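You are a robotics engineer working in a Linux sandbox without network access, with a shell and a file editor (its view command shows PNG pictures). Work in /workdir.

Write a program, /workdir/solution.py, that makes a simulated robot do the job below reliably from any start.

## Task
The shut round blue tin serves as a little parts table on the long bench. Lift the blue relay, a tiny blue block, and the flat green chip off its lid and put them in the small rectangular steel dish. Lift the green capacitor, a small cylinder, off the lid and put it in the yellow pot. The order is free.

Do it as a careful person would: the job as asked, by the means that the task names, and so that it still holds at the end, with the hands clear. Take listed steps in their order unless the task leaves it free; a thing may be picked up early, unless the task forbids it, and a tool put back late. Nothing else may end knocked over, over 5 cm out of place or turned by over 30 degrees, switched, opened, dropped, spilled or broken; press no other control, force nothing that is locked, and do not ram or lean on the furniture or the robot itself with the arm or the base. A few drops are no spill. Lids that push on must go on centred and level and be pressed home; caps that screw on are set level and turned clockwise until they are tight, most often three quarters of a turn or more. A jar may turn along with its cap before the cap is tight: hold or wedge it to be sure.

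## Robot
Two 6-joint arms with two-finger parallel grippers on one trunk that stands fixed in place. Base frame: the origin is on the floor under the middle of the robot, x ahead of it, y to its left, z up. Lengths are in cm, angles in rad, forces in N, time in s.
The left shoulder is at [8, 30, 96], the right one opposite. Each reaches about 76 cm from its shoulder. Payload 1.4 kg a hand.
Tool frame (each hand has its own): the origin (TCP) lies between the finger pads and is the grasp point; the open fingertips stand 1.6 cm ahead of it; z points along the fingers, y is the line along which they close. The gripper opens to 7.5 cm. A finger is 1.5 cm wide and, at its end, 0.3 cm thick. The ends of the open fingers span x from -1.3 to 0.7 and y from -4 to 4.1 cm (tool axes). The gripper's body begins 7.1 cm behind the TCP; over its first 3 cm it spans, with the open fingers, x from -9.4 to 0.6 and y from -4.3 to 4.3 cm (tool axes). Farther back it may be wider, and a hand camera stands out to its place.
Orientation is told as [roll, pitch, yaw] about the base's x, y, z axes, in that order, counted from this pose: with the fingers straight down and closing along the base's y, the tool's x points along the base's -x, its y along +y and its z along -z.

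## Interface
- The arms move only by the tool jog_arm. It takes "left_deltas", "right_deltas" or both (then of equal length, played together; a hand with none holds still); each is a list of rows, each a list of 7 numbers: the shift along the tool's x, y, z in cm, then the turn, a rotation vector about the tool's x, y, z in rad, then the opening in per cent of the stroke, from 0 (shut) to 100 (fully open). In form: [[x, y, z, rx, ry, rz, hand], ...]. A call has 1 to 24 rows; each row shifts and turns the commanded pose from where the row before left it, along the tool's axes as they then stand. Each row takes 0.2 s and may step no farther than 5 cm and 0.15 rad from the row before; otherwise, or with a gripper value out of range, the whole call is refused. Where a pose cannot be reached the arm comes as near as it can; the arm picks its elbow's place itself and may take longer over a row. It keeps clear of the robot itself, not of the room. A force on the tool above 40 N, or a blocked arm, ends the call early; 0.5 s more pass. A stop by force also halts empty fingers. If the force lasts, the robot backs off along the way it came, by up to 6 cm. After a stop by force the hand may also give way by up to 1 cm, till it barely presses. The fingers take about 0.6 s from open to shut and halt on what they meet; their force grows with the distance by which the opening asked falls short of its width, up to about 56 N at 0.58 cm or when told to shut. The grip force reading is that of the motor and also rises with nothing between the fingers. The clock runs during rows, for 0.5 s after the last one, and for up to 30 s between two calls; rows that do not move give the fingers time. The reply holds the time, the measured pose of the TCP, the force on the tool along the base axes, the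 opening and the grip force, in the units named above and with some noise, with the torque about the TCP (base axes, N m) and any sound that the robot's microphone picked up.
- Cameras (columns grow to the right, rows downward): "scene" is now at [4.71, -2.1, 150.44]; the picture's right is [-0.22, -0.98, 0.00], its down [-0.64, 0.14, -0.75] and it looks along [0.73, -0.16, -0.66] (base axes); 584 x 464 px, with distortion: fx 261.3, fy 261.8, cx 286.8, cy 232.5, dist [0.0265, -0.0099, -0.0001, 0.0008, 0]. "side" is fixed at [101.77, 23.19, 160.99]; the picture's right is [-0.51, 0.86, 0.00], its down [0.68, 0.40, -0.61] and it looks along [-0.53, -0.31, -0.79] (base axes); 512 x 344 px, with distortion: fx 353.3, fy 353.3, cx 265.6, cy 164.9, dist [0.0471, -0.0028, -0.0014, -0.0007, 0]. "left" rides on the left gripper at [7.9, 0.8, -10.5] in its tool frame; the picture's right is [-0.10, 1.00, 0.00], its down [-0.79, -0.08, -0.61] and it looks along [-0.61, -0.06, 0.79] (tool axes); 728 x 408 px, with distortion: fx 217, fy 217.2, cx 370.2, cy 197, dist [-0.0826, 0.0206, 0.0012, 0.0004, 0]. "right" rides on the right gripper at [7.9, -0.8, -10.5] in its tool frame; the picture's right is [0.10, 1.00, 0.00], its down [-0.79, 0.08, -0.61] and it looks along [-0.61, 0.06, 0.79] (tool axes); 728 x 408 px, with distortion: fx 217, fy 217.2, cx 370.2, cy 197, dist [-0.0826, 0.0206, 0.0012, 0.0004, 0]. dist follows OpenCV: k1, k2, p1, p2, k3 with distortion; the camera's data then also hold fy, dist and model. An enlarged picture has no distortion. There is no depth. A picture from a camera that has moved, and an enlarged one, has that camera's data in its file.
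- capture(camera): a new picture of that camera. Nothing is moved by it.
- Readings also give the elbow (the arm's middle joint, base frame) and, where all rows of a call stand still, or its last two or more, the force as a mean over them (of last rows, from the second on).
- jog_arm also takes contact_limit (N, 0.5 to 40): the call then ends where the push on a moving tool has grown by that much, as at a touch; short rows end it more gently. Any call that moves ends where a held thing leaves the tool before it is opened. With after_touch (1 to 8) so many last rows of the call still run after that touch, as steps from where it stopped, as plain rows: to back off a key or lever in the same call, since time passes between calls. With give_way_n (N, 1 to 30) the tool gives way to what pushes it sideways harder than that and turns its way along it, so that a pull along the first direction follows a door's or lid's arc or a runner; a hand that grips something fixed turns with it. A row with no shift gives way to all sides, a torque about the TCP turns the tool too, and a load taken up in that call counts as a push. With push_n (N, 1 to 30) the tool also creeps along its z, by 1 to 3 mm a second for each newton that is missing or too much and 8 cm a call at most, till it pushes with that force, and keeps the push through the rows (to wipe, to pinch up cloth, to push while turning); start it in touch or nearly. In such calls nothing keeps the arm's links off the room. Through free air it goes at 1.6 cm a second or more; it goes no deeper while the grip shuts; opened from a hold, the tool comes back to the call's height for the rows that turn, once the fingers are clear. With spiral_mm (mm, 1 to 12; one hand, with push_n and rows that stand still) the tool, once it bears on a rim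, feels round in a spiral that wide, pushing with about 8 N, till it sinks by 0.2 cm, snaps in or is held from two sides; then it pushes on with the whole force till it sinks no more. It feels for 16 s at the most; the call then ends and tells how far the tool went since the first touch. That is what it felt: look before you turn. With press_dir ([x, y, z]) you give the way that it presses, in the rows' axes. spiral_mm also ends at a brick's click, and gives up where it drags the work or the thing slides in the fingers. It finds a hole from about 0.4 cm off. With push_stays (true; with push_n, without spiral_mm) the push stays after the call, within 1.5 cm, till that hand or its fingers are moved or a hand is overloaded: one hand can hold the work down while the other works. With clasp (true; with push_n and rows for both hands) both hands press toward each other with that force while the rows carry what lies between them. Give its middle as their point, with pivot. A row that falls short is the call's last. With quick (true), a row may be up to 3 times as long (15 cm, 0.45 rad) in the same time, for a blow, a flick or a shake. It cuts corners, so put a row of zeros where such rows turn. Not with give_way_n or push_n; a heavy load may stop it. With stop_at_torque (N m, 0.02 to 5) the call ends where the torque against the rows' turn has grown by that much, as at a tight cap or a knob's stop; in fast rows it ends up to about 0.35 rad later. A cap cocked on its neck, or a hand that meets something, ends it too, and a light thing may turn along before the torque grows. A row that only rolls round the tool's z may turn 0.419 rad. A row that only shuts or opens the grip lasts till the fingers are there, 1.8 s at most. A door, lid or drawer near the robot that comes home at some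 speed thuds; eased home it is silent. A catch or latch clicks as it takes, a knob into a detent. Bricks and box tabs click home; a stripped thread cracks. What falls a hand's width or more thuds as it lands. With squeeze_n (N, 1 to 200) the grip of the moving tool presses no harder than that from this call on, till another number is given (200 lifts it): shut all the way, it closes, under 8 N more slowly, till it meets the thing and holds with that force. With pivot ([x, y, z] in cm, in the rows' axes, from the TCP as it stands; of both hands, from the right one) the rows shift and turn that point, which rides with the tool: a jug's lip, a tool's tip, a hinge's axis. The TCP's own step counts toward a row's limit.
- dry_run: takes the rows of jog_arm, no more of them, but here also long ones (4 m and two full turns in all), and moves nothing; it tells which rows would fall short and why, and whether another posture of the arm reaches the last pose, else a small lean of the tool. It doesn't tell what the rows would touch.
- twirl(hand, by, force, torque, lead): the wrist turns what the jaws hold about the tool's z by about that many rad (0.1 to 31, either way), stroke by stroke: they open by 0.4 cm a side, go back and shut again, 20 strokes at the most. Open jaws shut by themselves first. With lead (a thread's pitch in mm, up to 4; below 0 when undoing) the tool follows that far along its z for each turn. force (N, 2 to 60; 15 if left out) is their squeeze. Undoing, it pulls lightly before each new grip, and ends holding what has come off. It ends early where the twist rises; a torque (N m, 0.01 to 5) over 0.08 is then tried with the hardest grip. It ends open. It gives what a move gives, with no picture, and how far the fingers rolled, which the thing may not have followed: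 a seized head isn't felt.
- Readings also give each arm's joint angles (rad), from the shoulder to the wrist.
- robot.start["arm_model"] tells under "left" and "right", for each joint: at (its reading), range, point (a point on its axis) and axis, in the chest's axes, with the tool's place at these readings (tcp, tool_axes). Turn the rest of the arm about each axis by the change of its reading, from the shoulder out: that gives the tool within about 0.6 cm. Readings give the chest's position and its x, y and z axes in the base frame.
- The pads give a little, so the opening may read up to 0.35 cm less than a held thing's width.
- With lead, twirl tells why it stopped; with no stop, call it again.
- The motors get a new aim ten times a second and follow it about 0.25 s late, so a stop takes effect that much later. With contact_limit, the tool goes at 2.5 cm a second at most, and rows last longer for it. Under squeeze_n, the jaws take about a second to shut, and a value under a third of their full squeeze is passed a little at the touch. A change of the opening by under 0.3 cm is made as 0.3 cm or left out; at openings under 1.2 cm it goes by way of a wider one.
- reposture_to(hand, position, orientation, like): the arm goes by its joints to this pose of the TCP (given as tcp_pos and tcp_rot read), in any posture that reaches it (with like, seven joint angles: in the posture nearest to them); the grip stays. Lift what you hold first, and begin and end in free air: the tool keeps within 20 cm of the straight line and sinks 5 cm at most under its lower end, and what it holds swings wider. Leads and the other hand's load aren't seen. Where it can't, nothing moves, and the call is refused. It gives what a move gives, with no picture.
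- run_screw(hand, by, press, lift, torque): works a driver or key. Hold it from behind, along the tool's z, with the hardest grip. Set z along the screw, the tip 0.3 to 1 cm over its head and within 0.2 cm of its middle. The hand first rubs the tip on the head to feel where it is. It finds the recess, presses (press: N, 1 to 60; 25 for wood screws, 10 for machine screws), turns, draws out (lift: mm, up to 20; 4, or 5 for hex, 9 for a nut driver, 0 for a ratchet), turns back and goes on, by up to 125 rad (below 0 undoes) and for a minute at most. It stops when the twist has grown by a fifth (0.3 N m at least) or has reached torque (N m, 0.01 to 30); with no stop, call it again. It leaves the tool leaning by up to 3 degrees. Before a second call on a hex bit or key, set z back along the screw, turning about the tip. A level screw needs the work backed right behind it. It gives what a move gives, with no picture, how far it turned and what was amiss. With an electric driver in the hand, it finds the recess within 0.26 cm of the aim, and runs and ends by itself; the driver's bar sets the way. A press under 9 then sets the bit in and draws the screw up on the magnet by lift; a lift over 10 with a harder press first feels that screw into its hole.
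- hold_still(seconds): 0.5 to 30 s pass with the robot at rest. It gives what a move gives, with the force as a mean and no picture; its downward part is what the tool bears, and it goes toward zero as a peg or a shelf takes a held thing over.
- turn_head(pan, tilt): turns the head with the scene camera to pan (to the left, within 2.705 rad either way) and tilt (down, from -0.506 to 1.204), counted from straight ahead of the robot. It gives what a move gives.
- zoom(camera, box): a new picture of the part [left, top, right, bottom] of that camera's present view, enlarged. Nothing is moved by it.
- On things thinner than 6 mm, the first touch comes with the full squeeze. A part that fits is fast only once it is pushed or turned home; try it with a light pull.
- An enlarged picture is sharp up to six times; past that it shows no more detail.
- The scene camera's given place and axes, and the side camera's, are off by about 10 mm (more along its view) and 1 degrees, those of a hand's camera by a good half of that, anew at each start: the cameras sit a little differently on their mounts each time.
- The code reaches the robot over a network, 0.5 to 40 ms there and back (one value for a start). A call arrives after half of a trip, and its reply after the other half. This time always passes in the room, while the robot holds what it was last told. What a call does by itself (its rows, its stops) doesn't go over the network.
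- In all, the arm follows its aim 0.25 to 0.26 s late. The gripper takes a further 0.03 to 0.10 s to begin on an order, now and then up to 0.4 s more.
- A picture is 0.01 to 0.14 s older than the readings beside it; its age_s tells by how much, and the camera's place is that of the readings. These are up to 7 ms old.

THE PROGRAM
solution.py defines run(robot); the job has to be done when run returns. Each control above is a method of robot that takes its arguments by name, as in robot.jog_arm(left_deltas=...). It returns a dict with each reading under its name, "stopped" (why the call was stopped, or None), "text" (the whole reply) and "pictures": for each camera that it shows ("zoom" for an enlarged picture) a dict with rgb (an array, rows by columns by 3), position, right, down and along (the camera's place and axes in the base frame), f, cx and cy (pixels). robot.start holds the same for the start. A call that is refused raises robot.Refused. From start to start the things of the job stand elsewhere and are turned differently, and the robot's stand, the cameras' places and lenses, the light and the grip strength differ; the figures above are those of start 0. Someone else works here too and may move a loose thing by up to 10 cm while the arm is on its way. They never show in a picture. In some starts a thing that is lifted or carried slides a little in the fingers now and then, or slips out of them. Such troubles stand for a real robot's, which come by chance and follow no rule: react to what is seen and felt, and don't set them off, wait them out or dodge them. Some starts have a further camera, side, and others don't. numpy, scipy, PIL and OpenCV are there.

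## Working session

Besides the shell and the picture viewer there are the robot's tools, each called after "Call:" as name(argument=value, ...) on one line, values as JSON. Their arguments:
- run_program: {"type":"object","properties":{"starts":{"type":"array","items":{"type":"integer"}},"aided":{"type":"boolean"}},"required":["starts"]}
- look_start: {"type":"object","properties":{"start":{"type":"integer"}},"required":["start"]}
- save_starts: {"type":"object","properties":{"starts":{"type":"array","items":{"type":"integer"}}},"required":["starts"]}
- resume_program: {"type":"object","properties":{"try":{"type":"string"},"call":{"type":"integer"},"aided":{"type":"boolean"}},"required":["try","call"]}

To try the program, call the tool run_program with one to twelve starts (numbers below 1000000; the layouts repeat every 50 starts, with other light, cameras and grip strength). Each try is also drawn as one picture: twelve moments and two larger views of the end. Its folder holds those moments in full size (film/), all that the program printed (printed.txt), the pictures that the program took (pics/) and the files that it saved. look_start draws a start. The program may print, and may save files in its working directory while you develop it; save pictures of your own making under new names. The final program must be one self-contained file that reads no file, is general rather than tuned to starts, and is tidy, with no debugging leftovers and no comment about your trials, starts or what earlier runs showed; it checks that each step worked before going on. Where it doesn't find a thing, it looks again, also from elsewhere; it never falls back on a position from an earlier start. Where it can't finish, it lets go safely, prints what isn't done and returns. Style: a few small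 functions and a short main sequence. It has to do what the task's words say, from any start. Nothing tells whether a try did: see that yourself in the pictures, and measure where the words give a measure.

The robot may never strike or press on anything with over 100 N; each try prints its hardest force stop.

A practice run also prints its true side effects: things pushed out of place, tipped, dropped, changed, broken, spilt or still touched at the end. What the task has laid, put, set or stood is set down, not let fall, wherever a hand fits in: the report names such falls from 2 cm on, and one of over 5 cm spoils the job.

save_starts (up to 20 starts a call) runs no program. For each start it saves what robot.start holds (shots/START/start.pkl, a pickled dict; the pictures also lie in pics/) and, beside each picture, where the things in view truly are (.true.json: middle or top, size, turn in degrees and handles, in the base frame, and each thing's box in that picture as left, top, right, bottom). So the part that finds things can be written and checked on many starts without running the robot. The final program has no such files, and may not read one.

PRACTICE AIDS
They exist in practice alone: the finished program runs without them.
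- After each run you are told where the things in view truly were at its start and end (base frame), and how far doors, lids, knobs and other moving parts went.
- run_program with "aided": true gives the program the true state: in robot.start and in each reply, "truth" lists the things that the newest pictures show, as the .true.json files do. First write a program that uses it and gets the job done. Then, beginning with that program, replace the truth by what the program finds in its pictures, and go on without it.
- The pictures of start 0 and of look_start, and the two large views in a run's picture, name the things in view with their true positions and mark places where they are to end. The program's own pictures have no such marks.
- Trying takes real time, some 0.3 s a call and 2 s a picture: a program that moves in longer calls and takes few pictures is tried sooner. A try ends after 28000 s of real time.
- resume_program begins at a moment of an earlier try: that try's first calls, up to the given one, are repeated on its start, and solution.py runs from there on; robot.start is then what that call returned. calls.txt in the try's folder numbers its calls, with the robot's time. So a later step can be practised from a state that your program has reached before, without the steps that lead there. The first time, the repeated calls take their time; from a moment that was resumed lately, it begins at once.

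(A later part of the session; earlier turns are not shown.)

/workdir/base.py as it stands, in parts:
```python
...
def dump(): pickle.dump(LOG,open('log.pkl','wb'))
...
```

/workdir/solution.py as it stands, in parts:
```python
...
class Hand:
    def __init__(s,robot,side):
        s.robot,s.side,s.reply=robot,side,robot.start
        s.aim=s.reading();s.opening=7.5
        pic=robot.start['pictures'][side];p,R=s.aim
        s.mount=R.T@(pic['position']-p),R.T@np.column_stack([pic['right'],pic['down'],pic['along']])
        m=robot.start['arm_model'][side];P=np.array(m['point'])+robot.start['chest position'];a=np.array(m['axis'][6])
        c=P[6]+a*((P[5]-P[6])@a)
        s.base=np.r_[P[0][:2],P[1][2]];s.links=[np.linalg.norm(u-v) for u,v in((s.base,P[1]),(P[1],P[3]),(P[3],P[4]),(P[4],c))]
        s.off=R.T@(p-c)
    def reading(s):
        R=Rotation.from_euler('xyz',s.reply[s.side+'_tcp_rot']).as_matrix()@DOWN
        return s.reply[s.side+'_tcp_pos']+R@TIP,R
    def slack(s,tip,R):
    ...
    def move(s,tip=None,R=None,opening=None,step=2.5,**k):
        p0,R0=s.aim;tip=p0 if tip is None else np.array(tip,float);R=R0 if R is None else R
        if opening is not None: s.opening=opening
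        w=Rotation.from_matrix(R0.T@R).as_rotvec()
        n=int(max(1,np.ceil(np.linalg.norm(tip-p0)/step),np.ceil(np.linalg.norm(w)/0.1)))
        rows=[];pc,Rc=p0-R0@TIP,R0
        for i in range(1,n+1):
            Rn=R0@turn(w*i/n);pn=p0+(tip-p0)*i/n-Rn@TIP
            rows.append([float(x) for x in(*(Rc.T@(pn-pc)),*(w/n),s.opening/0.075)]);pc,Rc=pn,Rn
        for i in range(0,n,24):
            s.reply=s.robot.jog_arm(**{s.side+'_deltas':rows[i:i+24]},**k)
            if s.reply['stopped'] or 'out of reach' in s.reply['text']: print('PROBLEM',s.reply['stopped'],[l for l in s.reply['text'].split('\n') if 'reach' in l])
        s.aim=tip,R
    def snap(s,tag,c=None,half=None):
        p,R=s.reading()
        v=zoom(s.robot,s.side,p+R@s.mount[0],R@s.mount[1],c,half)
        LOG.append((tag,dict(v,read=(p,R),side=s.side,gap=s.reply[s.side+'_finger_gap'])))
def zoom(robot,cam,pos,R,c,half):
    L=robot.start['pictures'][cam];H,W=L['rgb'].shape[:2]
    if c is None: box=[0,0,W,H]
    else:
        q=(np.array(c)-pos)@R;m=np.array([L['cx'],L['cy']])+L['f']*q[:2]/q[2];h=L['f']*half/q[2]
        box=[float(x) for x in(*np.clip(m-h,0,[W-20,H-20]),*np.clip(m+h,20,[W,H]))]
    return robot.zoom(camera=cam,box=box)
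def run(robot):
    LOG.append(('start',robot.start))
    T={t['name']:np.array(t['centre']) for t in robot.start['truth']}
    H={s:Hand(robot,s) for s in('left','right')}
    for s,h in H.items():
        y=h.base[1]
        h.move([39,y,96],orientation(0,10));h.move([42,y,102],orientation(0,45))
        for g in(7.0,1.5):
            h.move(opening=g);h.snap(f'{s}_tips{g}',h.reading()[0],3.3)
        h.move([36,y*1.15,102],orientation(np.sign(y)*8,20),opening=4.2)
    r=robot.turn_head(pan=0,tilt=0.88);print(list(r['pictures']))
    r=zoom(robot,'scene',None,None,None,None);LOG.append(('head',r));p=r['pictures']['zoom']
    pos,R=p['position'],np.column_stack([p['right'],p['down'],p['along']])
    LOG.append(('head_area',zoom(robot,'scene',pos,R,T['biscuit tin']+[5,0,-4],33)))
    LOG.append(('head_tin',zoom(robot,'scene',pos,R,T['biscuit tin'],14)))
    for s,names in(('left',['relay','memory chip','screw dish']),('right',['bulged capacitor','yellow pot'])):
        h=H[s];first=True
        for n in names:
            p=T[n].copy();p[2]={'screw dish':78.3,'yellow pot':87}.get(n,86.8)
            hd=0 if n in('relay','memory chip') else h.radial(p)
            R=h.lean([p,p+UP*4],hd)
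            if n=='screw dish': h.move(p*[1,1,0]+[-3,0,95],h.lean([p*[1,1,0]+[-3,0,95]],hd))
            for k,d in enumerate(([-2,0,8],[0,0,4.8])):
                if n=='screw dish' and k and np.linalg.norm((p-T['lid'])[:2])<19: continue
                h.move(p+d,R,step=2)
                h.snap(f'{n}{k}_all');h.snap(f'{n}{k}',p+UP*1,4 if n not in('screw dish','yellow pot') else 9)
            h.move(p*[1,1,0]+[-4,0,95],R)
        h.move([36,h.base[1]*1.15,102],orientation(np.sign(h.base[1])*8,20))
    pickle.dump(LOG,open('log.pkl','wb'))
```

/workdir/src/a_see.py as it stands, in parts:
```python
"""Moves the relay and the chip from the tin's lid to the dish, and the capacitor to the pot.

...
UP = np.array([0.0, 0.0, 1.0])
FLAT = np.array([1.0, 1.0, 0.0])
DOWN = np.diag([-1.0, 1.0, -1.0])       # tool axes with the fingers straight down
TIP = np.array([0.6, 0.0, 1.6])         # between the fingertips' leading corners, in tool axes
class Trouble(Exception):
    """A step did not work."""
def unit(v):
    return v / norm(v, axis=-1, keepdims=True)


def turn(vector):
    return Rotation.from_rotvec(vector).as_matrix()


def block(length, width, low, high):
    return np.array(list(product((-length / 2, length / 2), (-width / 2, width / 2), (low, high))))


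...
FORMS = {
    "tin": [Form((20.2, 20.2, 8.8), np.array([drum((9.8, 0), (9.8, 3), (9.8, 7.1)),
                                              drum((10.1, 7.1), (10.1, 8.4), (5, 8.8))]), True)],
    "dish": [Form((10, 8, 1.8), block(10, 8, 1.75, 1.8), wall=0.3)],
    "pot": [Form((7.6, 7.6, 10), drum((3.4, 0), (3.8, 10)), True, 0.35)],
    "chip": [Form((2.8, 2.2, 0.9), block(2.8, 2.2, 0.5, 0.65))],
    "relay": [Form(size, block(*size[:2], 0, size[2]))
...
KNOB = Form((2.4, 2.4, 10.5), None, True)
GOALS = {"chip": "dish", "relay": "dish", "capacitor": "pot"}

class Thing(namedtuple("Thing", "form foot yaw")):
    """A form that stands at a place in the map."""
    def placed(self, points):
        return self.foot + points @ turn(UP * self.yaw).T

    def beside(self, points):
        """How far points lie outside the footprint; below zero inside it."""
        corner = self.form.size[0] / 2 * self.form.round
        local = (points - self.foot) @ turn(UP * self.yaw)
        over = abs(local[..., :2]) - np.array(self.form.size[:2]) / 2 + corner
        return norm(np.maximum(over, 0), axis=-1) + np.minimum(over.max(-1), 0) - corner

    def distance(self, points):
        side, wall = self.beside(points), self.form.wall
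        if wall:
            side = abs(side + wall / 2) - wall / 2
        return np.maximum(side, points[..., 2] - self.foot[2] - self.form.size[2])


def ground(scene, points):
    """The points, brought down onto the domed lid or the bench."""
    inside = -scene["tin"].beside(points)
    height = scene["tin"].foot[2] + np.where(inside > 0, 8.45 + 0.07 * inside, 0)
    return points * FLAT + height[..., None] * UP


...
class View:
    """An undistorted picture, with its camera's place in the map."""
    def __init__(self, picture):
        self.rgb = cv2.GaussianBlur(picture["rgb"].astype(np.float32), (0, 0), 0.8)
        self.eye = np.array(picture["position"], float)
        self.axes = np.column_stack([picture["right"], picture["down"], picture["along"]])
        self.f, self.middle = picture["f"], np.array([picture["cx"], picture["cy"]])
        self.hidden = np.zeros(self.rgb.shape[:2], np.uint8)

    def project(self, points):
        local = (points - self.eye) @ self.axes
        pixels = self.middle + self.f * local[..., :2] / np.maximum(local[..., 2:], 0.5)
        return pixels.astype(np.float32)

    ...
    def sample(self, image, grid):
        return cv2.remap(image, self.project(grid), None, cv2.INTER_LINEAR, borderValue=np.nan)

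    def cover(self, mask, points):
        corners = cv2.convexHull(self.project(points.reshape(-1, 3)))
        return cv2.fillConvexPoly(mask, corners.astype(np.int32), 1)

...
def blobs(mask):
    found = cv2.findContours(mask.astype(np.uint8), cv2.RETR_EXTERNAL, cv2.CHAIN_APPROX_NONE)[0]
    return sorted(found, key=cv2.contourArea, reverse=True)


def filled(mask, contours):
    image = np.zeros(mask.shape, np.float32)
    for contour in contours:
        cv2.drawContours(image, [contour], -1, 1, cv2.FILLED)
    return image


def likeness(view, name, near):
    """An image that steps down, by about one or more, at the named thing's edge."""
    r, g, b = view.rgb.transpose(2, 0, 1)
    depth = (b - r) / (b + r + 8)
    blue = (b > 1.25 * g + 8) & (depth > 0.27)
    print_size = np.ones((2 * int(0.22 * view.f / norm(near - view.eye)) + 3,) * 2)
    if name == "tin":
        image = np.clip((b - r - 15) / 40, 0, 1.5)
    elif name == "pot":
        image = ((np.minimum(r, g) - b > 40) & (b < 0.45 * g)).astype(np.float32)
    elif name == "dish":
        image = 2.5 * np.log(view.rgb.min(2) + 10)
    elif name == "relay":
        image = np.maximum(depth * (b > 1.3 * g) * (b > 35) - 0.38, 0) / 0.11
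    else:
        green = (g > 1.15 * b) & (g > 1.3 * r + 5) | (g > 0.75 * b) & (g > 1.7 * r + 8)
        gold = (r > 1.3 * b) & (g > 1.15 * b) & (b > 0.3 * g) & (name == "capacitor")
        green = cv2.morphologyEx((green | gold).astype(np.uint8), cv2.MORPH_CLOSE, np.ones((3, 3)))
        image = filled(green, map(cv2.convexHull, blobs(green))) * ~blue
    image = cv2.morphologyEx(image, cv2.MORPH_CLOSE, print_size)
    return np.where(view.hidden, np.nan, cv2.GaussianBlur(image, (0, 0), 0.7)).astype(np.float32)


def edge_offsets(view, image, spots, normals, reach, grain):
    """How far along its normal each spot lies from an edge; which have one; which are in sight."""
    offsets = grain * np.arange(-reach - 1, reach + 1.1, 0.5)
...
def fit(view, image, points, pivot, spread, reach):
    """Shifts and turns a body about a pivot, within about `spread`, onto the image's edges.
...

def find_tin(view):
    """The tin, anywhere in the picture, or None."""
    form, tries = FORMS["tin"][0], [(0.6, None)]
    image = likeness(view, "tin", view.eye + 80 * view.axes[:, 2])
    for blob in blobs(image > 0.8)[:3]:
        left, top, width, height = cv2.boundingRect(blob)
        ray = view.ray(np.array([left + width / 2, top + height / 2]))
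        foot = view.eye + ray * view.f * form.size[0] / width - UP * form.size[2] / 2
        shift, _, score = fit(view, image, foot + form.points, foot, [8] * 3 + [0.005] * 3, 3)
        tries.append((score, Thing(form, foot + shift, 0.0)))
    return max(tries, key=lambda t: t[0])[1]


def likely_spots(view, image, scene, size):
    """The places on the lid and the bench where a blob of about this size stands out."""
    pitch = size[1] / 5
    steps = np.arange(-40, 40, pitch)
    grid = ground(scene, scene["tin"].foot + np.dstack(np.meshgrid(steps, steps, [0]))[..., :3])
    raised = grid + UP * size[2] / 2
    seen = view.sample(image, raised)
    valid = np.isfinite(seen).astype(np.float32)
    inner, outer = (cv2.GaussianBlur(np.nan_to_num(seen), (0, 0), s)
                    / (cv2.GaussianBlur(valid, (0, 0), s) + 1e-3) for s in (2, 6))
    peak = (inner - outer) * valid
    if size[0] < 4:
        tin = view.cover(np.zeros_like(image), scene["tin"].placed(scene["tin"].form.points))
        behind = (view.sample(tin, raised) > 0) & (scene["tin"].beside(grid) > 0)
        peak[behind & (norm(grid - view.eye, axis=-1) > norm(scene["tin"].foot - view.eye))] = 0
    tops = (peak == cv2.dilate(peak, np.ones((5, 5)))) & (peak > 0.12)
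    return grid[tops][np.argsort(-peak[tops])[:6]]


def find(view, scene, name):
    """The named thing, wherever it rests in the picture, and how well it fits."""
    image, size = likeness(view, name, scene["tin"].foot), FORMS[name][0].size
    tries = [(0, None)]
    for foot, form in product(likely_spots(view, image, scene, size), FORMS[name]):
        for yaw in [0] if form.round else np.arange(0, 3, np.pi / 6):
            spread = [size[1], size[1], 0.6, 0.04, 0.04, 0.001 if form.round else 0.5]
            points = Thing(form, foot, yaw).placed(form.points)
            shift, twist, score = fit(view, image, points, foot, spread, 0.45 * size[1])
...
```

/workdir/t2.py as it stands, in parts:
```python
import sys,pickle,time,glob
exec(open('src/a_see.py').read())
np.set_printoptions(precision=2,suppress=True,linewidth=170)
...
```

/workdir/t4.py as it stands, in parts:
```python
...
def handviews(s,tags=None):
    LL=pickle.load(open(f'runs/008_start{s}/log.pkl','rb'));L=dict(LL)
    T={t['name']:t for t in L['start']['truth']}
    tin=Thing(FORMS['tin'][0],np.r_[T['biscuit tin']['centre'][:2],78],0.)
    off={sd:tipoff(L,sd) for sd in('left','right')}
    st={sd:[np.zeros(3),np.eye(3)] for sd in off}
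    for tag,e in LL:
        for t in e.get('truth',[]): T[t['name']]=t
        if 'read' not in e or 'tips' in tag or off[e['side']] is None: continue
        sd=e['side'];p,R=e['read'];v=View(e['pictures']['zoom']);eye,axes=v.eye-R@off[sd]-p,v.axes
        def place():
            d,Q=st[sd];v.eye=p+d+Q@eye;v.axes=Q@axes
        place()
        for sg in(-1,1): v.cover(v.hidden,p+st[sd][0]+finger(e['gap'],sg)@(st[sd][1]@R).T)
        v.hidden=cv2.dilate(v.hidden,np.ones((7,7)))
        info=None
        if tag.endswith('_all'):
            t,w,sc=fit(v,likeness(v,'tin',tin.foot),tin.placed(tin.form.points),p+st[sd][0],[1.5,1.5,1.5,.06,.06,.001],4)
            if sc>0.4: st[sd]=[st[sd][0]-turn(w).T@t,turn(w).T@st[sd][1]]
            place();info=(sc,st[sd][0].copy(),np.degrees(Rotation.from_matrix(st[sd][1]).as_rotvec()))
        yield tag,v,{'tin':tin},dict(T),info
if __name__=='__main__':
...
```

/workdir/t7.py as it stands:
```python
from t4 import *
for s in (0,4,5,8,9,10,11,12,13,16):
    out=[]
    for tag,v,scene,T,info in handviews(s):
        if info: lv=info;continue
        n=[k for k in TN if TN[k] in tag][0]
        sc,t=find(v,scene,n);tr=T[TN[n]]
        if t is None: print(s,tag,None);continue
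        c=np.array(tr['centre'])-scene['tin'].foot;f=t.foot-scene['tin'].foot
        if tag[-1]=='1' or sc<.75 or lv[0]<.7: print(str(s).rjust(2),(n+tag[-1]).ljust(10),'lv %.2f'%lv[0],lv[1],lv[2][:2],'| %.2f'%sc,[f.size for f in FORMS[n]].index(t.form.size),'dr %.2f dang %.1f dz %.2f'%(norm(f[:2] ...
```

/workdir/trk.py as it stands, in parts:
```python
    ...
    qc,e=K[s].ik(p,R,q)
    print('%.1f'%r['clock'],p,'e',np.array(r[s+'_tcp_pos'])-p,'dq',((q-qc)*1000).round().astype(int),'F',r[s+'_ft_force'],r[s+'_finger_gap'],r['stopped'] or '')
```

```bash
cd /workdir; python - <<'EOF'
s=open('src/a_see.py').read()
s=s.replace("block(2.8, 2.2, 0.5, 0.65)","block(2.84, 2.24, 0.5, 0.66)")
old=s[s.index("        green = (g > 1.15"):s.index("    image = cv2.morphologyEx(image")]
new='''        green = (g > 1.15 * b) & (g > 1.3 * r + 5) | (g > 0.75 * b) & (g > 1.7 * r + 8)
        green = cv2.morphologyEx(green.astype(np.uint8), cv2.MORPH_OPEN, np.ones((2, 2)))
        if name == "capacitor":
            gold = (r > 1.3 * b) & (g > 1.15 * b) & (b > 0.3 * g)
            green |= gold & cv2.dilate(green, print_size, iterations=5)
        image = np.zeros_like(r)
        for blob in blobs(cv2.morphologyEx(green, cv2.MORPH_CLOSE, np.ones((3, 3)))):
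            cv2.fillConvexPoly(image, cv2.convexHull(blob), 1)
        image[(b > 1.4 * g) & (depth > 0.27)] = 0
'''
s=s.replace(old,new)
s=s.replace("cv2.MORPH_OPEN, np.ones((2, 2))","cv2.MORPH_OPEN, np.ones((3, 3))")
s=s.replace("    blue = (b > 1.25 * g + 8) & (depth > 0.27)\n","")
s=s[:s.index("def filled(")]+s[s.index("def likeness("):]
s=s[:s.index("def find_tin(")]+'''def find_tin(view):
    """The tin, anywhere in the picture, or None."""
    form, tries = FORMS["tin"][0], [(0.6, None)]
    image = likeness(view, "tin", view.eye + 80 * view.axes[:, 2])
    for blob in blobs(image > 0.8)[:4]:
        left, top, width, height = cv2.boundingRect(blob)
        ray = view.ray(np.array([left + width / 2, top + height / 2]))
        foot = view.eye + ray * view.f * form.size[0] / width - UP * form.size[2] / 2
        if norm(foot - view.eye) < 130:
            shift, _, score = fit(view, image, foot + form.points, foot, [8] * 3 + [0.005] * 3, 3)
            tries.append((score, Thing(form, foot + shift, 0.0)))
    return max(tries, key=lambda t: t[0])[1]


def likely_spots(view, image, scene, name):
    """The places on the lid and the bench where a blob of the thing's size stands out."""
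    tin, size = scene["tin"], FORMS[name][0].size
    steps = np.arange(-45, 45, size[1] / 4)
    grid = ground(scene, tin.foot + np.dstack(np.meshgrid(steps, steps, [0])))
    seen = view.sample(image, grid + UP * size[2] / 2)
    valid = np.isfinite(seen)
    inner, outer = (cv2.GaussianBlur(np.nan_to_num(seen), (0, 0), s)
                    / (cv2.GaussianBlur(valid * 1.0, (0, 0), s) + 1e-3) for s in (1.5, 5))
    if name in GOALS:
        rays = unit(grid + UP * size[2] / 2 - view.eye)
        over_lid = view.eye + rays * (tin.foot[2] + 7.5 - view.eye[2]) / rays[..., 2:]
        valid &= (tin.beside(grid) < 0) | (tin.beside(over_lid) > 0)
        valid &= np.min([scene[k].beside(grid) for k in VESSELS], axis=0) < 14
        valid &= norm(grid - view.eye, axis=-1) < view.f / 9
    peak = (inner - outer) * valid
    tops = (peak == cv2.dilate(peak, np.ones((5, 5)))) & (peak > 0.12)
    return grid[tops][np.argsort(-peak[tops])[:6]]


def find(view, scene, name):
    """How well the named thing fits anywhere in the picture, and where it rests."""
    image, width = likeness(view, name, scene["tin"].foot), FORMS[name][0].size[1]
    tries = [(0, None)]
    for foot, (rank, form) in product(likely_spots(view, image, scene, name),
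                                      enumerate(FORMS[name])):
        for yaw in [0] if form.round else np.arange(0, 3, np.pi / 6):
            spread = [width, width, view.doubt, 0.05, 0.05, 0.001 if form.round else 0.5]
            points = Thing(form, foot, yaw).placed(form.points)
            shift, twist, score = fit(view, image, points, foot, spread, 0.45 * width)
            tries.append((score - 0.04 * rank, Thing(form, foot + shift, yaw + twist[2])))
    return max(tries, key=lambda t: t[0])


def sightings(view, scene, names):
    """Those of the named things that the picture shows; of two at one place, the better fit."""
    seen = {}
    fits = {name: find(view, scene, name) for name in names}
    for name in sorted(fits, key=lambda name: -fits[name][0]):
        score, thing = fits[name]
        if score > 0.55 and all(norm(thing.foot - seen[k].foot) > 1.5 for k in seen if k in GOALS):
            seen[name] = thing
    return seen
'''
s=s.replace('''GOALS = {''','''VESSELS = ("tin", "dish", "pot")
GOALS = {''')
s=s.replace('''        self.hidden = np.zeros(self.rgb.shape[:2], np.uint8)
''','''        self.hidden = np.zeros(self.rgb.shape[:2], np.uint8)
        self.doubt = 0.3        # how far the camera's height above the ground may be off
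''')
open('src/a_see.py','w').write(s)
EOF
cat > src/b_act.py <<'EOF'


class Camera:
    """One of the robot's cameras, which takes enlarged pictures."""

    def __init__(self, robot, name):
        self.robot, self.name = robot, name
        self.frame = View(robot.start["pictures"][name])

    def view(self, centre=None, radius=0.0):
        """A new picture of all that it sees, or of the ball round a point of the map."""
        size = np.array(self.frame.rgb.shape[1::-1])
        low, high = size * 0, size
        if centre is not None:
            half = self.frame.f * radius / norm(centre - self.frame.eye)
            middle = self.frame.project(centre).clip(half / 2, size - half / 2)
            low, high = np.maximum(middle - half, 0), np.minimum(middle + half, size)
        reply = self.robot.zoom(camera=self.name, box=[float(v) for v in (*low, *high)])
        return self.locate(View(reply["pictures"]["zoom"]))

    def locate(self, view):
        self.frame.eye, self.frame.axes = view.eye, view.axes
        return view


# ---------------------------------------------------------------- the hands

Pose = namedtuple("Pose", "tip axes")
# A finger's sections in tool axes (z, x of its back, thickness), and the rest of the hand.
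FINGER = np.array([(-7.1, -9.4, 2.6), (-5.5, -9.4, 2.4), (-0.7, -2.8, 0.6), (1.6, -0.6, 0.3)])
PALM = np.array([*product((-9.4, -6, -2.5, 1.5), (-5, -2.5, 0, 2.5, 5), (-7.1, -10)),
                 *product((4, 6.5, 9), (-2, 0, 2), (-9.7,)),
                 *product((10.2,), (-2, 0, 2), (-11.3,))]) - TIP


def finger(side, gap):
    """Points on the left (1) or right (-1) finger, from the tip."""
    levels = [*np.arange(1.6, -3, -0.6), -3.5, -4.5, -5.5, -7.1]
    return np.array([(x, side * (gap / 2 + y), z) for z in levels
                     for x in np.linspace(0.6, np.interp(z, FINGER[:, 0], FINGER[:, 1]), 4)
                     for y in (0, np.interp(z, FINGER[:, 0], FINGER[:, 2]))]) - TIP


def orientation(heading, tilt):
    """Tool axes with the fingers leaning by `tilt` from straight down toward `heading`."""
    return Rotation.from_euler("ZY", np.stack([heading, -tilt], -1)).as_matrix() @ DOWN


def angle_between(a, b):
    return np.arccos(np.clip(((a * b).sum((-1, -2)) - 1) / 2, -1, 1))


class Hand(Camera):
    """An arm with its gripper and camera. Poses are those of the fingertips in the map."""

    def __init__(self, robot, side):
        super().__init__(robot, side)
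        self.reply, self.opening, self.load = robot.start, 7.5, np.zeros((0, 3))
        self.shift, self.twist = np.zeros(3), np.eye(3)     # from the readings to the map
        self.aim = tip, axes = self.reading()
        self.mount = Pose(axes.T @ (self.frame.eye - tip), axes.T @ self.frame.axes)
        model = robot.start["arm_model"][side]
        joints = np.array(model["point"]) + robot.start["chest position"]
        roll = np.array(model["axis"][6])
        wrist = joints[6] + roll * ((joints[5] - joints[6]) @ roll)
        self.shoulder = np.append(joints[0, :2], joints[1, 2])
        self.links = norm(np.diff([self.shoulder, *joints[[1, 3, 4]], wrist], axis=0), axis=1)
        self.wrist = axes.T @ (wrist - tip)
        self.outward = np.sign(self.shoulder[1])

    def reading(self):
        axes = Rotation.from_euler("xyz", self.reply[self.name + "_tcp_rot"]).as_matrix() @ DOWN
        return Pose(self.reply[self.name + "_tcp_pos"] + axes @ TIP, axes)

    def pose(self):
        tip, axes = self.reading()
        return Pose(tip + self.shift, self.twist @ axes)

    def gap(self):
        return self.reply[self.name + "_finger_gap"]

    def holds(self):
        return self.opening == 0 and self.gap() > 0.5

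    def slack(self, tips, axes):
        """How far poses lie within the arm's stretch and the range of its wrist."""
        offset, upper, fore, neck = self.links
        axes = self.twist.T @ axes
        wrist = tips - self.shift + axes @ self.wrist - self.shoulder
        out = unit(wrist * FLAT)
        pitch = np.arctan2(axes[:, 2, 2], (axes[:, :, 2] * out).sum(1))
        far = (wrist * out).sum(1) - offset - neck * np.cos(pitch)
        high = wrist[:, 2] - neck * np.sin(pitch)
        span = np.hypot(far, high)
        elbow = np.arccos(np.clip((span ** 2 + fore ** 2 - upper ** 2) / (2 * span * fore), -1, 1))
        bend = np.arctan2(high, far) - elbow - pitch
        unrolled = out * np.sin(pitch)[:, None] - UP * np.cos(pitch)[:, None]
        roll = np.arccos(np.clip((axes[:, :, 0] * unrolled).sum(1), -1, 1))
        return np.min([upper + fore - span, 15 * (1.75 - bend), 15 * (2.05 - roll)], axis=0)

    def jog(self, rows, **options):
        for first in range(0, len(rows), 24):
            deltas = [[*map(float, row), self.opening / 0.075] for row in rows[first:first + 24]]
            self.reply = self.robot.jog_arm(**{self.name + "_deltas": deltas}, **options)
            if self.reply["stopped"] or "out of reach" in self.reply["text"]:
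                self.aim = self.reading()
                raise Trouble(self.reply["stopped"] or "out of reach")

    def grip(self, opening):
        self.opening = opening
        self.jog([np.zeros(6)], squeeze_n=15)

    def move(self, *poses, step=2.0):
        """Goes through the poses along straight lines."""
        rows = []
        for tip, axes in poses:
            start, goal = self.aim, Pose(tip - self.shift, self.twist.T @ axes)
            swing = Rotation.from_matrix(start.axes.T @ goal.axes).as_rotvec()
            count = int(max(norm(goal.tip - start.tip) / step, norm(swing) / 0.08)) + 1
            for share in np.linspace(0, 1, count + 1)[1:]:
                to = Pose(start.tip + share * (goal.tip - start.tip), start.axes @ turn(share * swing))
                stride = self.aim.axes.T @ (to.tip - to.axes @ TIP - self.aim.tip) + TIP
                rows.append(np.append(stride, swing / count))
                self.aim = to
        self.jog(rows)

    def nudge(self, tip, axes, step=2.0):
        """A short move that allows for how far the soft arm now trails its command."""
        self.move(Pose(tip + self.aim.tip - self.reading().tip, axes), step=step)

    def travel(self, scene, goal):
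        """Goes up, across above everything on the bench, and down."""
        here = Pose(self.aim.tip + self.shift, self.twist @ self.aim.axes)
        body = np.vstack([PALM, self.load, np.zeros(3)])
        cruise = scene["tin"].foot[2] + 13.3 - min((body @ p.axes[2]).min() for p in (here, goal))
        above = [Pose(p.tip * FLAT + UP * max(p.tip[2], cruise), p.axes) for p in (here, goal)]
        self.move(*above, goal)

    def parked(self):
        tip = self.shoulder + (28, 4.5 * self.outward, 6)
        return Pose(tip + self.shift, self.twist @ orientation(0.14 * self.outward, 0.35))

    def locate(self, view=None):
        """Sets a picture's camera where the hand is, and masks the fingers and their load."""
        tip, axes = self.pose()
        self.frame.eye, self.frame.axes = tip + axes @ self.mount.tip, axes @ self.mount.axes
        if view:
            view.eye, view.axes = self.frame.eye, self.frame.axes
            for part in filter(len, (finger(1, self.gap()), finger(-1, self.gap()), self.load)):
                view.cover(view.hidden, tip + part @ axes.T)
            view.hidden = cv2.dilate(view.hidden, np.ones((5, 5)))
        return view

    def view(self, centre=None, radius=0.0):
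        self.locate()
        return super().view(centre, radius)

    def calibrate(self):
        """Finds the fingertips in the hand's own camera, against a light background."""
        self.opening = 5.0
        for heading, tilt in product((-0.35, -0.6, -0.1), (0.95, 0.7)):
            self.move(Pose(self.shoulder + (34, 0, 8), orientation(heading * self.outward, tilt)))
            tip, axes = self.pose()
            view = self.view(tip, 3.3)
            grey = view.rgb.mean(2)
            dark = cv2.morphologyEx(np.uint8(grey < 0.4 * np.percentile(grey, 75)),
                                    cv2.MORPH_OPEN, np.ones((5, 5)))
            shapes = [b[:, 0] for b in blobs(dark) if b[:, 0, 1].max() == len(dark) - 1][:2]
            rays = [view.ray(s[s[:, 1] <= s[:, 1].min() + 1].mean(0) - (0, 1.5))
                    for s in sorted(shapes, key=lambda s: s[:, 0].mean())]
            if len(rays) == 2:
                depths, miss = np.linalg.lstsq(np.column_stack([-rays[0], rays[1]]),
                                               axes[:, 1] * (self.gap() + 0.3), rcond=None)[:2]
                eye = -axes.T @ (depths @ rays) / 2
                if miss[0] < 0.15 ** 2 and norm(eye - self.mount.tip) < 3.5:
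                    self.mount = Pose(eye, self.mount.axes)
                    return
        raise Trouble(f"the {self.name} camera doesn't make out its fingertips")

    def look(self, scene, target):
        """Finds its own place from the tin, then brings the map up to date, the target closely."""
        tin, view = scene["tin"], self.view()
        shift, twist, score = fit(view, likeness(view, "tin", tin.foot), tin.placed(tin.form.points),
                                  self.pose().tip, [1.5, 1.5, 1.5, 0.06, 0.06, 0.001], 4)
        if score > 0.6:
            self.shift, self.twist = self.shift - shift @ turn(twist), turn(-twist) @ self.twist
        scene.update(sightings(self.locate(view), scene, ["dish", "pot", *GOALS]))
        if target != "tin":
            thing = scene[target]
            view = self.view(thing.foot + UP * thing.form.size[2] / 2, max(thing.form.size) + 1.5)
            view.doubt = 0.25 if score > 0.6 else 1.0
            seen = sightings(view, scene, GOALS if target in GOALS else [target])
            scene.update(seen)
            if target not in seen:
                raise Trouble(f"the {target} is not where it was")


# ---------------------------------------------------------------- planning

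TILTS = np.radians(np.arange(10, 63, 4))
HEADINGS = np.radians(np.arange(-150, 151, 10))
Plan = namedtuple("Plan", "tip axes opening merit")


def clearance(scene, tips, axes, body):
    """The least distance from the hand to anything but the ground that its fingers come down on."""
    points = tips[:, None] + body @ axes.transpose(0, 2, 1)
    lifted = points.copy()
    touching = norm(body, axis=-1) < 6
    lifted[..., 2] = np.maximum(points[..., 2], np.where(touching, tips[:, 2:] + 2, 0))
    things = [t for name, t in scene.items() if name != "tin"] + [scene["tin"]._replace(form=KNOB)]
    return np.min([*(thing.distance(points) for thing in things), scene["tin"].distance(lifted),
                   lifted[..., 2] - scene["tin"].foot[2]], axis=(0, 2))


def best_plan(hand, scene, tips, axes, openings, costs):
    """Of many poses, the one that is within reach, has most room and is least trouble; or None."""
    cruise = tips * FLAT + UP * (scene["tin"].foot[2] + 14)
    slack = np.minimum(hand.slack(tips, axes), hand.slack(cruise, axes))
    here = hand.pose()
    merits = (0.15 * np.minimum(slack, 3.5) - costs - 0.6 * abs(np.arccos(-axes[:, 2, 2]) - 0.4)
              - 0.5 * angle_between(axes, here.axes) - 0.05 * norm(tips - here.tip, axis=1))
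    plans = []
    for opening in np.unique(openings):
        body = np.vstack([finger(1, opening), finger(-1, opening), PALM, hand.load])
        ks = np.flatnonzero((openings == opening) & (slack > 1.2))
        ks = ks[np.argsort(-merits[ks])[:2000]]
        for k, room in zip(ks, clearance(scene, tips[ks], axes[ks], body)):
            if room > 0.25:
                plans.append(Plan(tips[k], axes[k], opening, merits[k] + 3 * min(room, 1.0)))
    return max(plans, key=lambda plan: plan.merit, default=None)


def plan_grasp(hand, scene, name):
    """Fingertips on the ground to both sides of the part, the pads across its middle."""
    part = scene[name]
    length, width, height = part.form.size
    period = np.pi / 2 if name == "chip" else np.pi
    turns = HEADINGS if part.form.round else [k * period + skew for k in range(round(2 * np.pi / period))
                                              for skew in (0, -0.2, 0.2, -0.4, 0.4)]
    turns, tilts, openings = np.array(list(product(turns, TILTS, width + np.array([1, 1.5, 2, 2.6])))).T
    skews = abs((turns + period / 2) % period - period / 2) * (not part.form.round)
    axes = orientation(part.yaw + turns, tilts)
    ahead = height / 2 * np.tan(tilts) - 0.55 / np.cos(tilts)
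    tips = part.foot + unit(axes[:, :, 2] * FLAT) * ahead[:, None]
    return best_plan(hand, scene, tips, axes, openings, 2.5 * skews + 0.1 * openings)


def plan_release(hand, scene, target):
    """Where to let go: at one end of the dish, down in the pot's mouth, or on the lid."""
    if target == "dish":
        spots = [((x, y, 0.3), 0.3 * abs(abs(x) - 2.2) + 0.1 * abs(y))
                 for x, y in product((-2.7, -2.2, -1.6, 1.6, 2.2, 2.7), (-1, 0, 1))]
    elif target == "pot":
        out = unit((scene["pot"].foot - hand.shoulder) * FLAT)
        spots = [(out * ahead + UP * (9 - dip), 0.2 * ahead - 0.3 * dip)
                 for ahead, dip in product((0, 0.6, 1.2), range(-1, 5))]
    else:
        spots = [((x, y, 8.8), 0.1 * x) for x, y in product((-6, -3), (-5, -2.5, 0, 2.5, 5))]
    k, headings, tilts = np.array(list(product(range(len(spots)), HEADINGS, TILTS))).T
    places, costs = (np.array(column, float)[k.astype(int)] for column in zip(*spots))
    axes = orientation(headings, tilts)
    held = np.vstack([hand.load, np.zeros(3)]) @ axes.transpose(0, 2, 1)
    tips = scene[target].placed(places) - held.mean(1) * FLAT - held[..., 2:].min(1) * UP
    costs += abs(headings) * (target == "tin")
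    opening = hand.gap() + 0.8 if hand.holds() else 3.0
    return best_plan(hand, scene, tips, axes, np.full(len(tips), opening), costs)


# ---------------------------------------------------------------- the job

def home_in(hand, scene, target, planner):
    """Brings the hand to hover just over its goal, looking and planning anew after each move."""
    for step in range(8):
        plan, here = planner(hand, scene, target), hand.pose()
        if plan is None:
            raise Trouble(f"the {hand.name} hand has no clear way to the {target}")
        rise = 2.0 if target == "tin" else scene[target].form.size[2] + 1.5
        hover = plan.tip * FLAT + UP * max(scene[target].foot[2] + rise, plan.tip[2] + 2)
        miss, swing = norm((hover - here.tip) * FLAT), angle_between(plan.axes, here.axes)
        if step > 1 and miss < 0.35 and swing < 0.08 and (hand.holds() or hand.opening == plan.opening):
            return plan
        if not hand.holds():
            hand.opening = plan.opening
        if step == 0:
            height = scene["tin"].foot[2] + (15 if hand.holds() else 17)
            back = 3 * unit(plan.axes[:, 2] * FLAT)
            hand.travel(scene, Pose(hover * FLAT - back + UP * height, plan.axes))
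        elif step == 1 or miss > 1.2 or swing > 0.25:
            hand.travel(scene, Pose(hover, plan.axes))
        else:
            hand.nudge(hover, plan.axes)
        hand.look(scene, target)
    raise Trouble(f"the {hand.name} hand doesn't settle over the {target}")


def touch_down(hand, plan):
    """Lowers the hand till it rests lightly on the ground."""
    hand.nudge(plan.tip - 0.5 * UP, plan.axes, step=0.5)
    for _ in range(3):
        before = hand.pose().tip[2]
        hand.move(Pose(hand.aim.tip + hand.shift - 0.5 * UP, plan.axes), step=0.25)
        if before - hand.pose().tip[2] < 0.2 and hand.pose().tip[2] < plan.tip[2] + 0.4:
            return


def pick(hand, scene, name):
    for _ in range(3):
        plan = home_in(hand, scene, name, plan_grasp)
        aimed = scene[name].foot - plan.tip
        touch_down(hand, plan)
        hand.look(scene, name)
        (tip, axes), part = hand.pose(), scene[name]
        if norm((part.foot - tip - aimed) * FLAT) < 0.7 and tip[2] < part.foot[2] + 0.45:
            break
    else:
        raise Trouble(f"the fingers don't get round the {name}")
    hand.grip(0)
    if hand.gap() < part.form.size[1] - 0.6:
        raise Trouble(f"the fingers missed the {name}")
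    corners = part.placed(block(*part.form.size[:2], 0, part.form.size[2]))
    hand.load = (corners - tip) @ axes - (0, (part.foot - tip) @ axes[:, 1], 0)
    del scene[name]


def put(hand, scene, name, target):
    plan = home_in(hand, scene, target, plan_release)
    if target == "pot":
        hand.nudge(plan.tip, plan.axes, step=0.6)
    else:
        touch_down(hand, plan)
    if not hand.holds():
        raise Trouble(f"the {name} slipped out")
    hand.grip(plan.opening)
    hand.load = hand.load[:0]
    if target == "pot":
        scene[name] = scene["pot"]._replace(form=FORMS[name][0])


def transfer(hand, scene, name):
    """Takes one part to its goal; failing that, sets it down on the lid."""
    steps = [(pick,), (put, GOALS[name]), (put, "tin"), (put, "tin")]
    for step, *target in steps:
        try:
            step(hand, scene, name, *target)
        except Trouble as why:
            print(f"{name}: {why}")
        if not hand.holds():
            hand.load = hand.load[:0]
            break
    hand.travel(scene, hand.parked())


def is_done(scene, name):
    part, goal = scene.get(name), scene[GOALS[name]]
    return part is not None and goal.beside(part.foot) < -0.6


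def search(camera, scene, spots, wanted):
    """Looks closely at one spot after the other till the wanted parts are in the map."""
    for spot in spots:
        if any(name not in scene for name in wanted):
            scene.update({**sightings(camera.view(spot, 13), scene, GOALS), **scene})


def survey(head, hands, before):
    """A new map of the bench. What is missing is sought from other sides."""
    for pan in (0.0, 0.45, -0.45):
        head.robot.turn_head(pan=pan, tilt=0.88)
        tin = find_tin(head.view())
        view = tin and head.view(tin.foot + (5, 0, 0), 35)
        scene = {"tin": tin and find_tin(view)}
        if scene["tin"]:
            scene.update(sightings(view, scene, ["dish", "pot"]))
        if len(scene) == len(VESSELS):
            break
    else:
        raise Trouble("the tin, the dish and the pot are not all in sight")
    tiles = [scene["tin"].foot + (x, y, 0) for x, y in product((0, 20), (22, -22, 0))]
    search(head, scene, [scene["tin"].foot + 8 * UP, scene["dish"].foot, *tiles], GOALS)
    if "capacitor" not in scene and "pot" in before and is_done(before, "capacitor"):
        scene["capacitor"] = scene["pot"]._replace(form=FORMS["capacitor"][0])
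    for hand in hands:
        if any(name not in scene for name in GOALS):
            lookout = scene["tin"].foot + (-3, 19 * hand.outward, 24)
            hand.travel(scene, Pose(lookout, orientation(-0.5 * hand.outward, 0.4)))
            hand.look(scene, "tin")
            search(hand, scene, tiles, GOALS)
            hand.travel(scene, hand.parked())
    return scene


def next_move(hands, scene, tries):
    """A part still to be moved and a hand that can take it, best one that also reaches its goal."""
    moves = []
    for hand, name in product(hands, GOALS):
        plan = name in scene and not is_done(scene, name) and plan_grasp(hand, scene, name)
        if plan and tries[name] < 4:
            onward = plan_release(hand, scene, GOALS[name])
            merit = plan.merit + (onward.merit if onward else -10) - 2 * tries[name]
            moves.append((merit - 2 * list(GOALS).index(name), hand, name))
    return max(moves, key=lambda move: move[0])[1:] if moves else None


def run(robot):
    head, hands = Camera(robot, "scene"), [Hand(robot, "left"), Hand(robot, "right")]
    scene, tries = {}, dict.fromkeys(GOALS, 0)
    try:
        for hand in hands:
            hand.calibrate()
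            hand.move(hand.parked())
        scene = survey(head, hands, scene)
        while move := next_move(hands, scene, tries):
            hand, name = move
            tries[name] += 1
            transfer(hand, scene, name)
            scene = survey(head, hands, scene)
    except (Trouble, robot.Refused) as why:
        print("Stopped:", why)
    left = [name for name in GOALS if not (scene and is_done(scene, name))]
    print("Not done: " + ", ".join(left) if left else "All three parts are in place.")
EOF
cat > src/z_dev.py <<'EOF'


# ================= development harness =================
import pickle as _pk, time as _tm
np.set_printoptions(precision=2, suppress=True, linewidth=200)
_LOG = []
_TN = {'tin': 'biscuit tin', 'dish': 'screw dish', 'pot': 'yellow pot', 'chip': 'memory chip', 'relay': 'relay', 'capacitor': 'bulged capacitor'}
def _ser(t): return None if t is None else ([f.size for fs in FORMS.values() for f in fs].index(t.form.size), t.foot.copy(), float(t.yaw))
class _Proxy:
    def __init__(s, r): s.r = r; s.start = r.start; s.Refused = r.Refused; s.n = 0; s.truth = {}; s.note(r.start)
    def note(s, rep):
        for t in rep.get('truth', []):
            if t['name'] in _TN.values():
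                o = s.truth.get(t['name'])
                if o and norm(np.subtract(o['centre'], t['centre'])) > 0.25: print('      TRUTH', t['name'], o['centre'], '->', t['centre'], 'yaw', t['yaw'], 'tilt', t['tilt'], t['size'])
                s.truth[t['name']] = t
    def __getattr__(s, k):
        def f(**a):
            rep = getattr(s.r, k)(**a); s.n += 1; s.note(rep)
            if k == 'zoom': s.pic = rep['pictures']['zoom']
            if rep.get('stopped') or 'reach' in rep.get('text', '') or 'ound' in str(rep.get('sound', '')): print('   !! call', s.n, k, rep.get('stopped'), [l for l in rep['text'].split('\n') if 'reach' in l or 'sound' in l.lower()])
            elif k == 'jog_arm' and any(w in rep['text'] for w in ('thud', 'click', 'heard', 'microph')): print('   !! call', s.n, [l for l in rep['text'].split('\n') if any(w in l for w in ('thud', 'click', 'heard', 'microph'))])
            return rep
        return f
_find = find
def find(view, scene, name):
    r = _find(view, scene, name)
    if not hasattr(view, 'log'):
        view.log = dict(n=_R.n, jpg=cv2.imencode('.png', _R.pic['rgb'][:, :, ::-1])[1], eye=view.eye.copy(), axes=view.axes.copy(), f=view.f, middle=view.middle, hidden=np.packbits(view.hidden), doubt=view.doubt,
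                        scene={k: _ser(t) for k, t in scene.items()}, fits={}, truth=dict(_R.truth))
        _LOG.append(view.log)
    view.log['fits'][name] = (r[0], _ser(r[1]))
    return r
def _fits(since): return ' | '.join(' '.join(f'{k[:3]} {v[0]:.2f}' for k, v in l['fits'].items() if v[0] > 0.3) for l in _LOG[since:])
_look = Hand.look
def _l(self, scene, target):
    k = len(_LOG)
    try: _look(self, scene, target)
    finally:
        t = scene.get(target); p = self.pose()
        print(f'   #{_R.n} look {target} tip', p.tip, 'lag', self.reading().tip - self.aim.tip, 'shift', self.shift, 'tw', np.degrees(Rotation.from_matrix(self.twist).as_rotvec())[:2], 'gap %.2f' % self.gap(),
              '' if t is None else f'foot {t.foot} dz {(t.foot - ground(scene, t.foot))[2]:.2f} yaw {np.degrees(t.yaw):.0f} h {t.form.size[2]}', '[', _fits(k), ']')
Hand.look = _l
_home = home_in
def home_in(hand, scene, target, planner):
    def pl(h, s, t):
        t0 = _tm.process_time(); p = planner(h, s, t)
        if p:
            body = np.vstack([finger(1, p.opening), finger(-1, p.opening), PALM, h.load])
            print('      plan', p.tip, 'head %.0f tilt %.0f open %.1f room %.2f slack %.1f (%.1fs)' % (np.degrees(np.arctan2(p.axes[1, 2], p.axes[0, 2])), np.degrees(np.arccos(-p.axes[2, 2])), p.opening, clearance(s, p.tip[None], p.axes[None], body)[0], h.slack(p.tip[None], p.axes[None])[0], _tm.process_time() - t0))
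        return p
    print(' home_in', hand.name, target)
    return _home(hand, scene, target, pl)
_touch = touch_down
def touch_down(hand, plan):
    j = hand.jog
    def jj(rows, **o):
        j(rows, **o); print('      touch: tip-plan', hand.pose().tip - plan.tip, 'lag', hand.reading().tip - hand.aim.tip, 'F', hand.reply[hand.name + '_ft_force'])
    hand.jog = jj
    try: _touch(hand, plan)
    finally: del hand.jog
_grip = Hand.grip
def _g(self, o):
    _grip(self, o); print(f'   #{_R.n} grip {o:.2f} -> gap {self.gap():.2f} force', self.reply[self.name + '_grasp_force'], 'tip', self.pose().tip)
Hand.grip = _g
_cal = Hand.calibrate
def _c(self):
    m = self.mount.tip; n = _R.n; _cal(self); print('calibrated', self.name, self.mount.tip - m, 'calls', _R.n - n)
Hand.calibrate = _c
_survey = survey
def survey(*a):
    k = len(_LOG); s = _survey(*a)
    print(f'#{_R.n} SURVEY', '; '.join(f'{n} {t.foot} {np.degrees(t.yaw):.0f} h{t.form.size[2]}' for n, t in s.items()), '[', _fits(k), ']')
    return s
_run = run
def run(robot):
    global _R
    _R = _Proxy(robot); t0 = _tm.process_time()
    try: _run(_R)
    finally:
        _pk.dump(_LOG, open('views.pkl', 'wb')); print('cpu %.0f s, calls %d' % (_tm.process_time() - t0, _R.n))
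EOF
cat > mk.sh <<'EOF'
#!/bin/sh
cd /workdir; if [ "$1" = final ]; then cat src/a_see.py src/b_act.py > solution.py; else cat src/a_see.py src/b_act.py src/z_dev.py > solution.py; fi; python -c "import solution"; wc -l solution.py
EOF
chmod +x mk.sh; ./mk.sh; python t7.py | awk '{print $2,$(NF-9),$0}' | grep -E "capacitor|chip" | cut -d' ' -f3- | head -20
```

```text
758 solution.pyTraceback (most recent call last):
  File "/workdir/t7.py", line 7, in <module>
    sc,t=find(v,scene,n);tr=T[TN[n]]
         ~~~~^^^^^^^^^^^
  File "<string>", line 238, in find
  File "<string>", line 227, in likely_spots
KeyError: 'dish'
```

```bash
cd /workdir; sed -i "s/yield tag,v,{'tin':tin},dict(T),info/yield tag,v,{'tin':tin,'dish':tin,'pot':tin},dict(T),info/" t4.py; python t7.py | grep -E "capacitor|chip" | head -20
```

```text
 0 chip1      lv 0.96 [-0.24 -0.05  0.05] [0.51 0.44] | 0.95 0 dr 0.06 dang 0.7 dz 0.08 yaw 0.4
 0 capacitor1 lv 0.93 [-0.15 -0.62 -0.42] [0.21 2.46] | 0.95 0 dr -0.12 dang 3.2 dz 0.01 
 4 chip1      lv 0.89 [-0.75 -0.21  0.29] [ 0.61 -0.69] | 0.96 0 dr 0.09 dang 1.6 dz 0.07 yaw 0.7
 4 capacitor1 lv 0.95 [-0.41 -0.47 -0.65] [-2.12  2.93] | 0.87 0 dr -0.20 dang -0.7 dz -0.16 
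 5 capacitor1 lv 0.97 [-0.34 -0.41 -0.17] [-0.97  1.49] | 0.95 0 dr -0.05 dang -0.5 dz 0.07 
 8 chip1      lv 0.89 [-1.43  0.29  0.03] [1.94 1.19] | 0.95 0 dr 0.15 dang 3.5 dz 0.09 yaw 2.5
 8 capacitor1 lv 0.93 [-0.4  -0.11  0.04] [0.87 1.19] | 0.95 0 dr -0.07 dang 0.1 dz 0.14 
 9 chip1      lv 0.96 [-0.53  0.    0.14] [0.95 1.04] | 0.96 0 dr 0.06 dang 0.5 dz 0.10 yaw 0.2
 9 capacitor1 lv 0.96 [-0.43 -0.42 -0.11] [0.31 1.76] | 0.95 0 dr -0.10 dang 0.5 dz 0.09 
10 chip1      lv 0.90 [-1.06  0.13  0.21] [0.58 1.43] | 0.96 0 dr 0.10 dang 3.7 dz 0.08 yaw 4.0
10 capacitor1 lv 0.96 [-0.28 -0.23  0.  ] [-1.58  0.42] | 0.93 0 dr -0.05 dang 0.3 dz 0.10 
11 chip1      lv 0.88 [-0.9  -0.71  0.53] [-1.69 -3.24] | 0.94 0 dr 0.12 dang 3.2 dz 0.06 yaw 2.6
11 capacitor1 lv 0.93 [-0.62  0.27 -0.25] [-4.03  1.04] | 0.94 0 dr -0.09 dang -8.2 dz 0.02 
12 chip1      lv 0.94 [-0.25 -0.44  0.4 ] [-0.65 -1.93] | 0.95 0 dr 0.08 dang -1.4 dz -0.01 yaw -1.5
12 capacitor1 lv 0.94 [-0.2   0.19  0.03] [-0.8  -0.52] | 0.95 0 dr -0.20 dang -1.4 dz 0.01 
13 chip1      lv 0.97 [-0.41 -0.05 -0.01] [-1.17  0.9 ] | 0.96 0 dr 0.02 dang -0.0 dz 0.03 yaw -0.1
16 capacitor1 lv 0.91 [-0.22  0.11 -0.2 ] [-1.59 -0.57] | 0.90 0 dr -0.10 dang -1.5 dz 0.16 
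```

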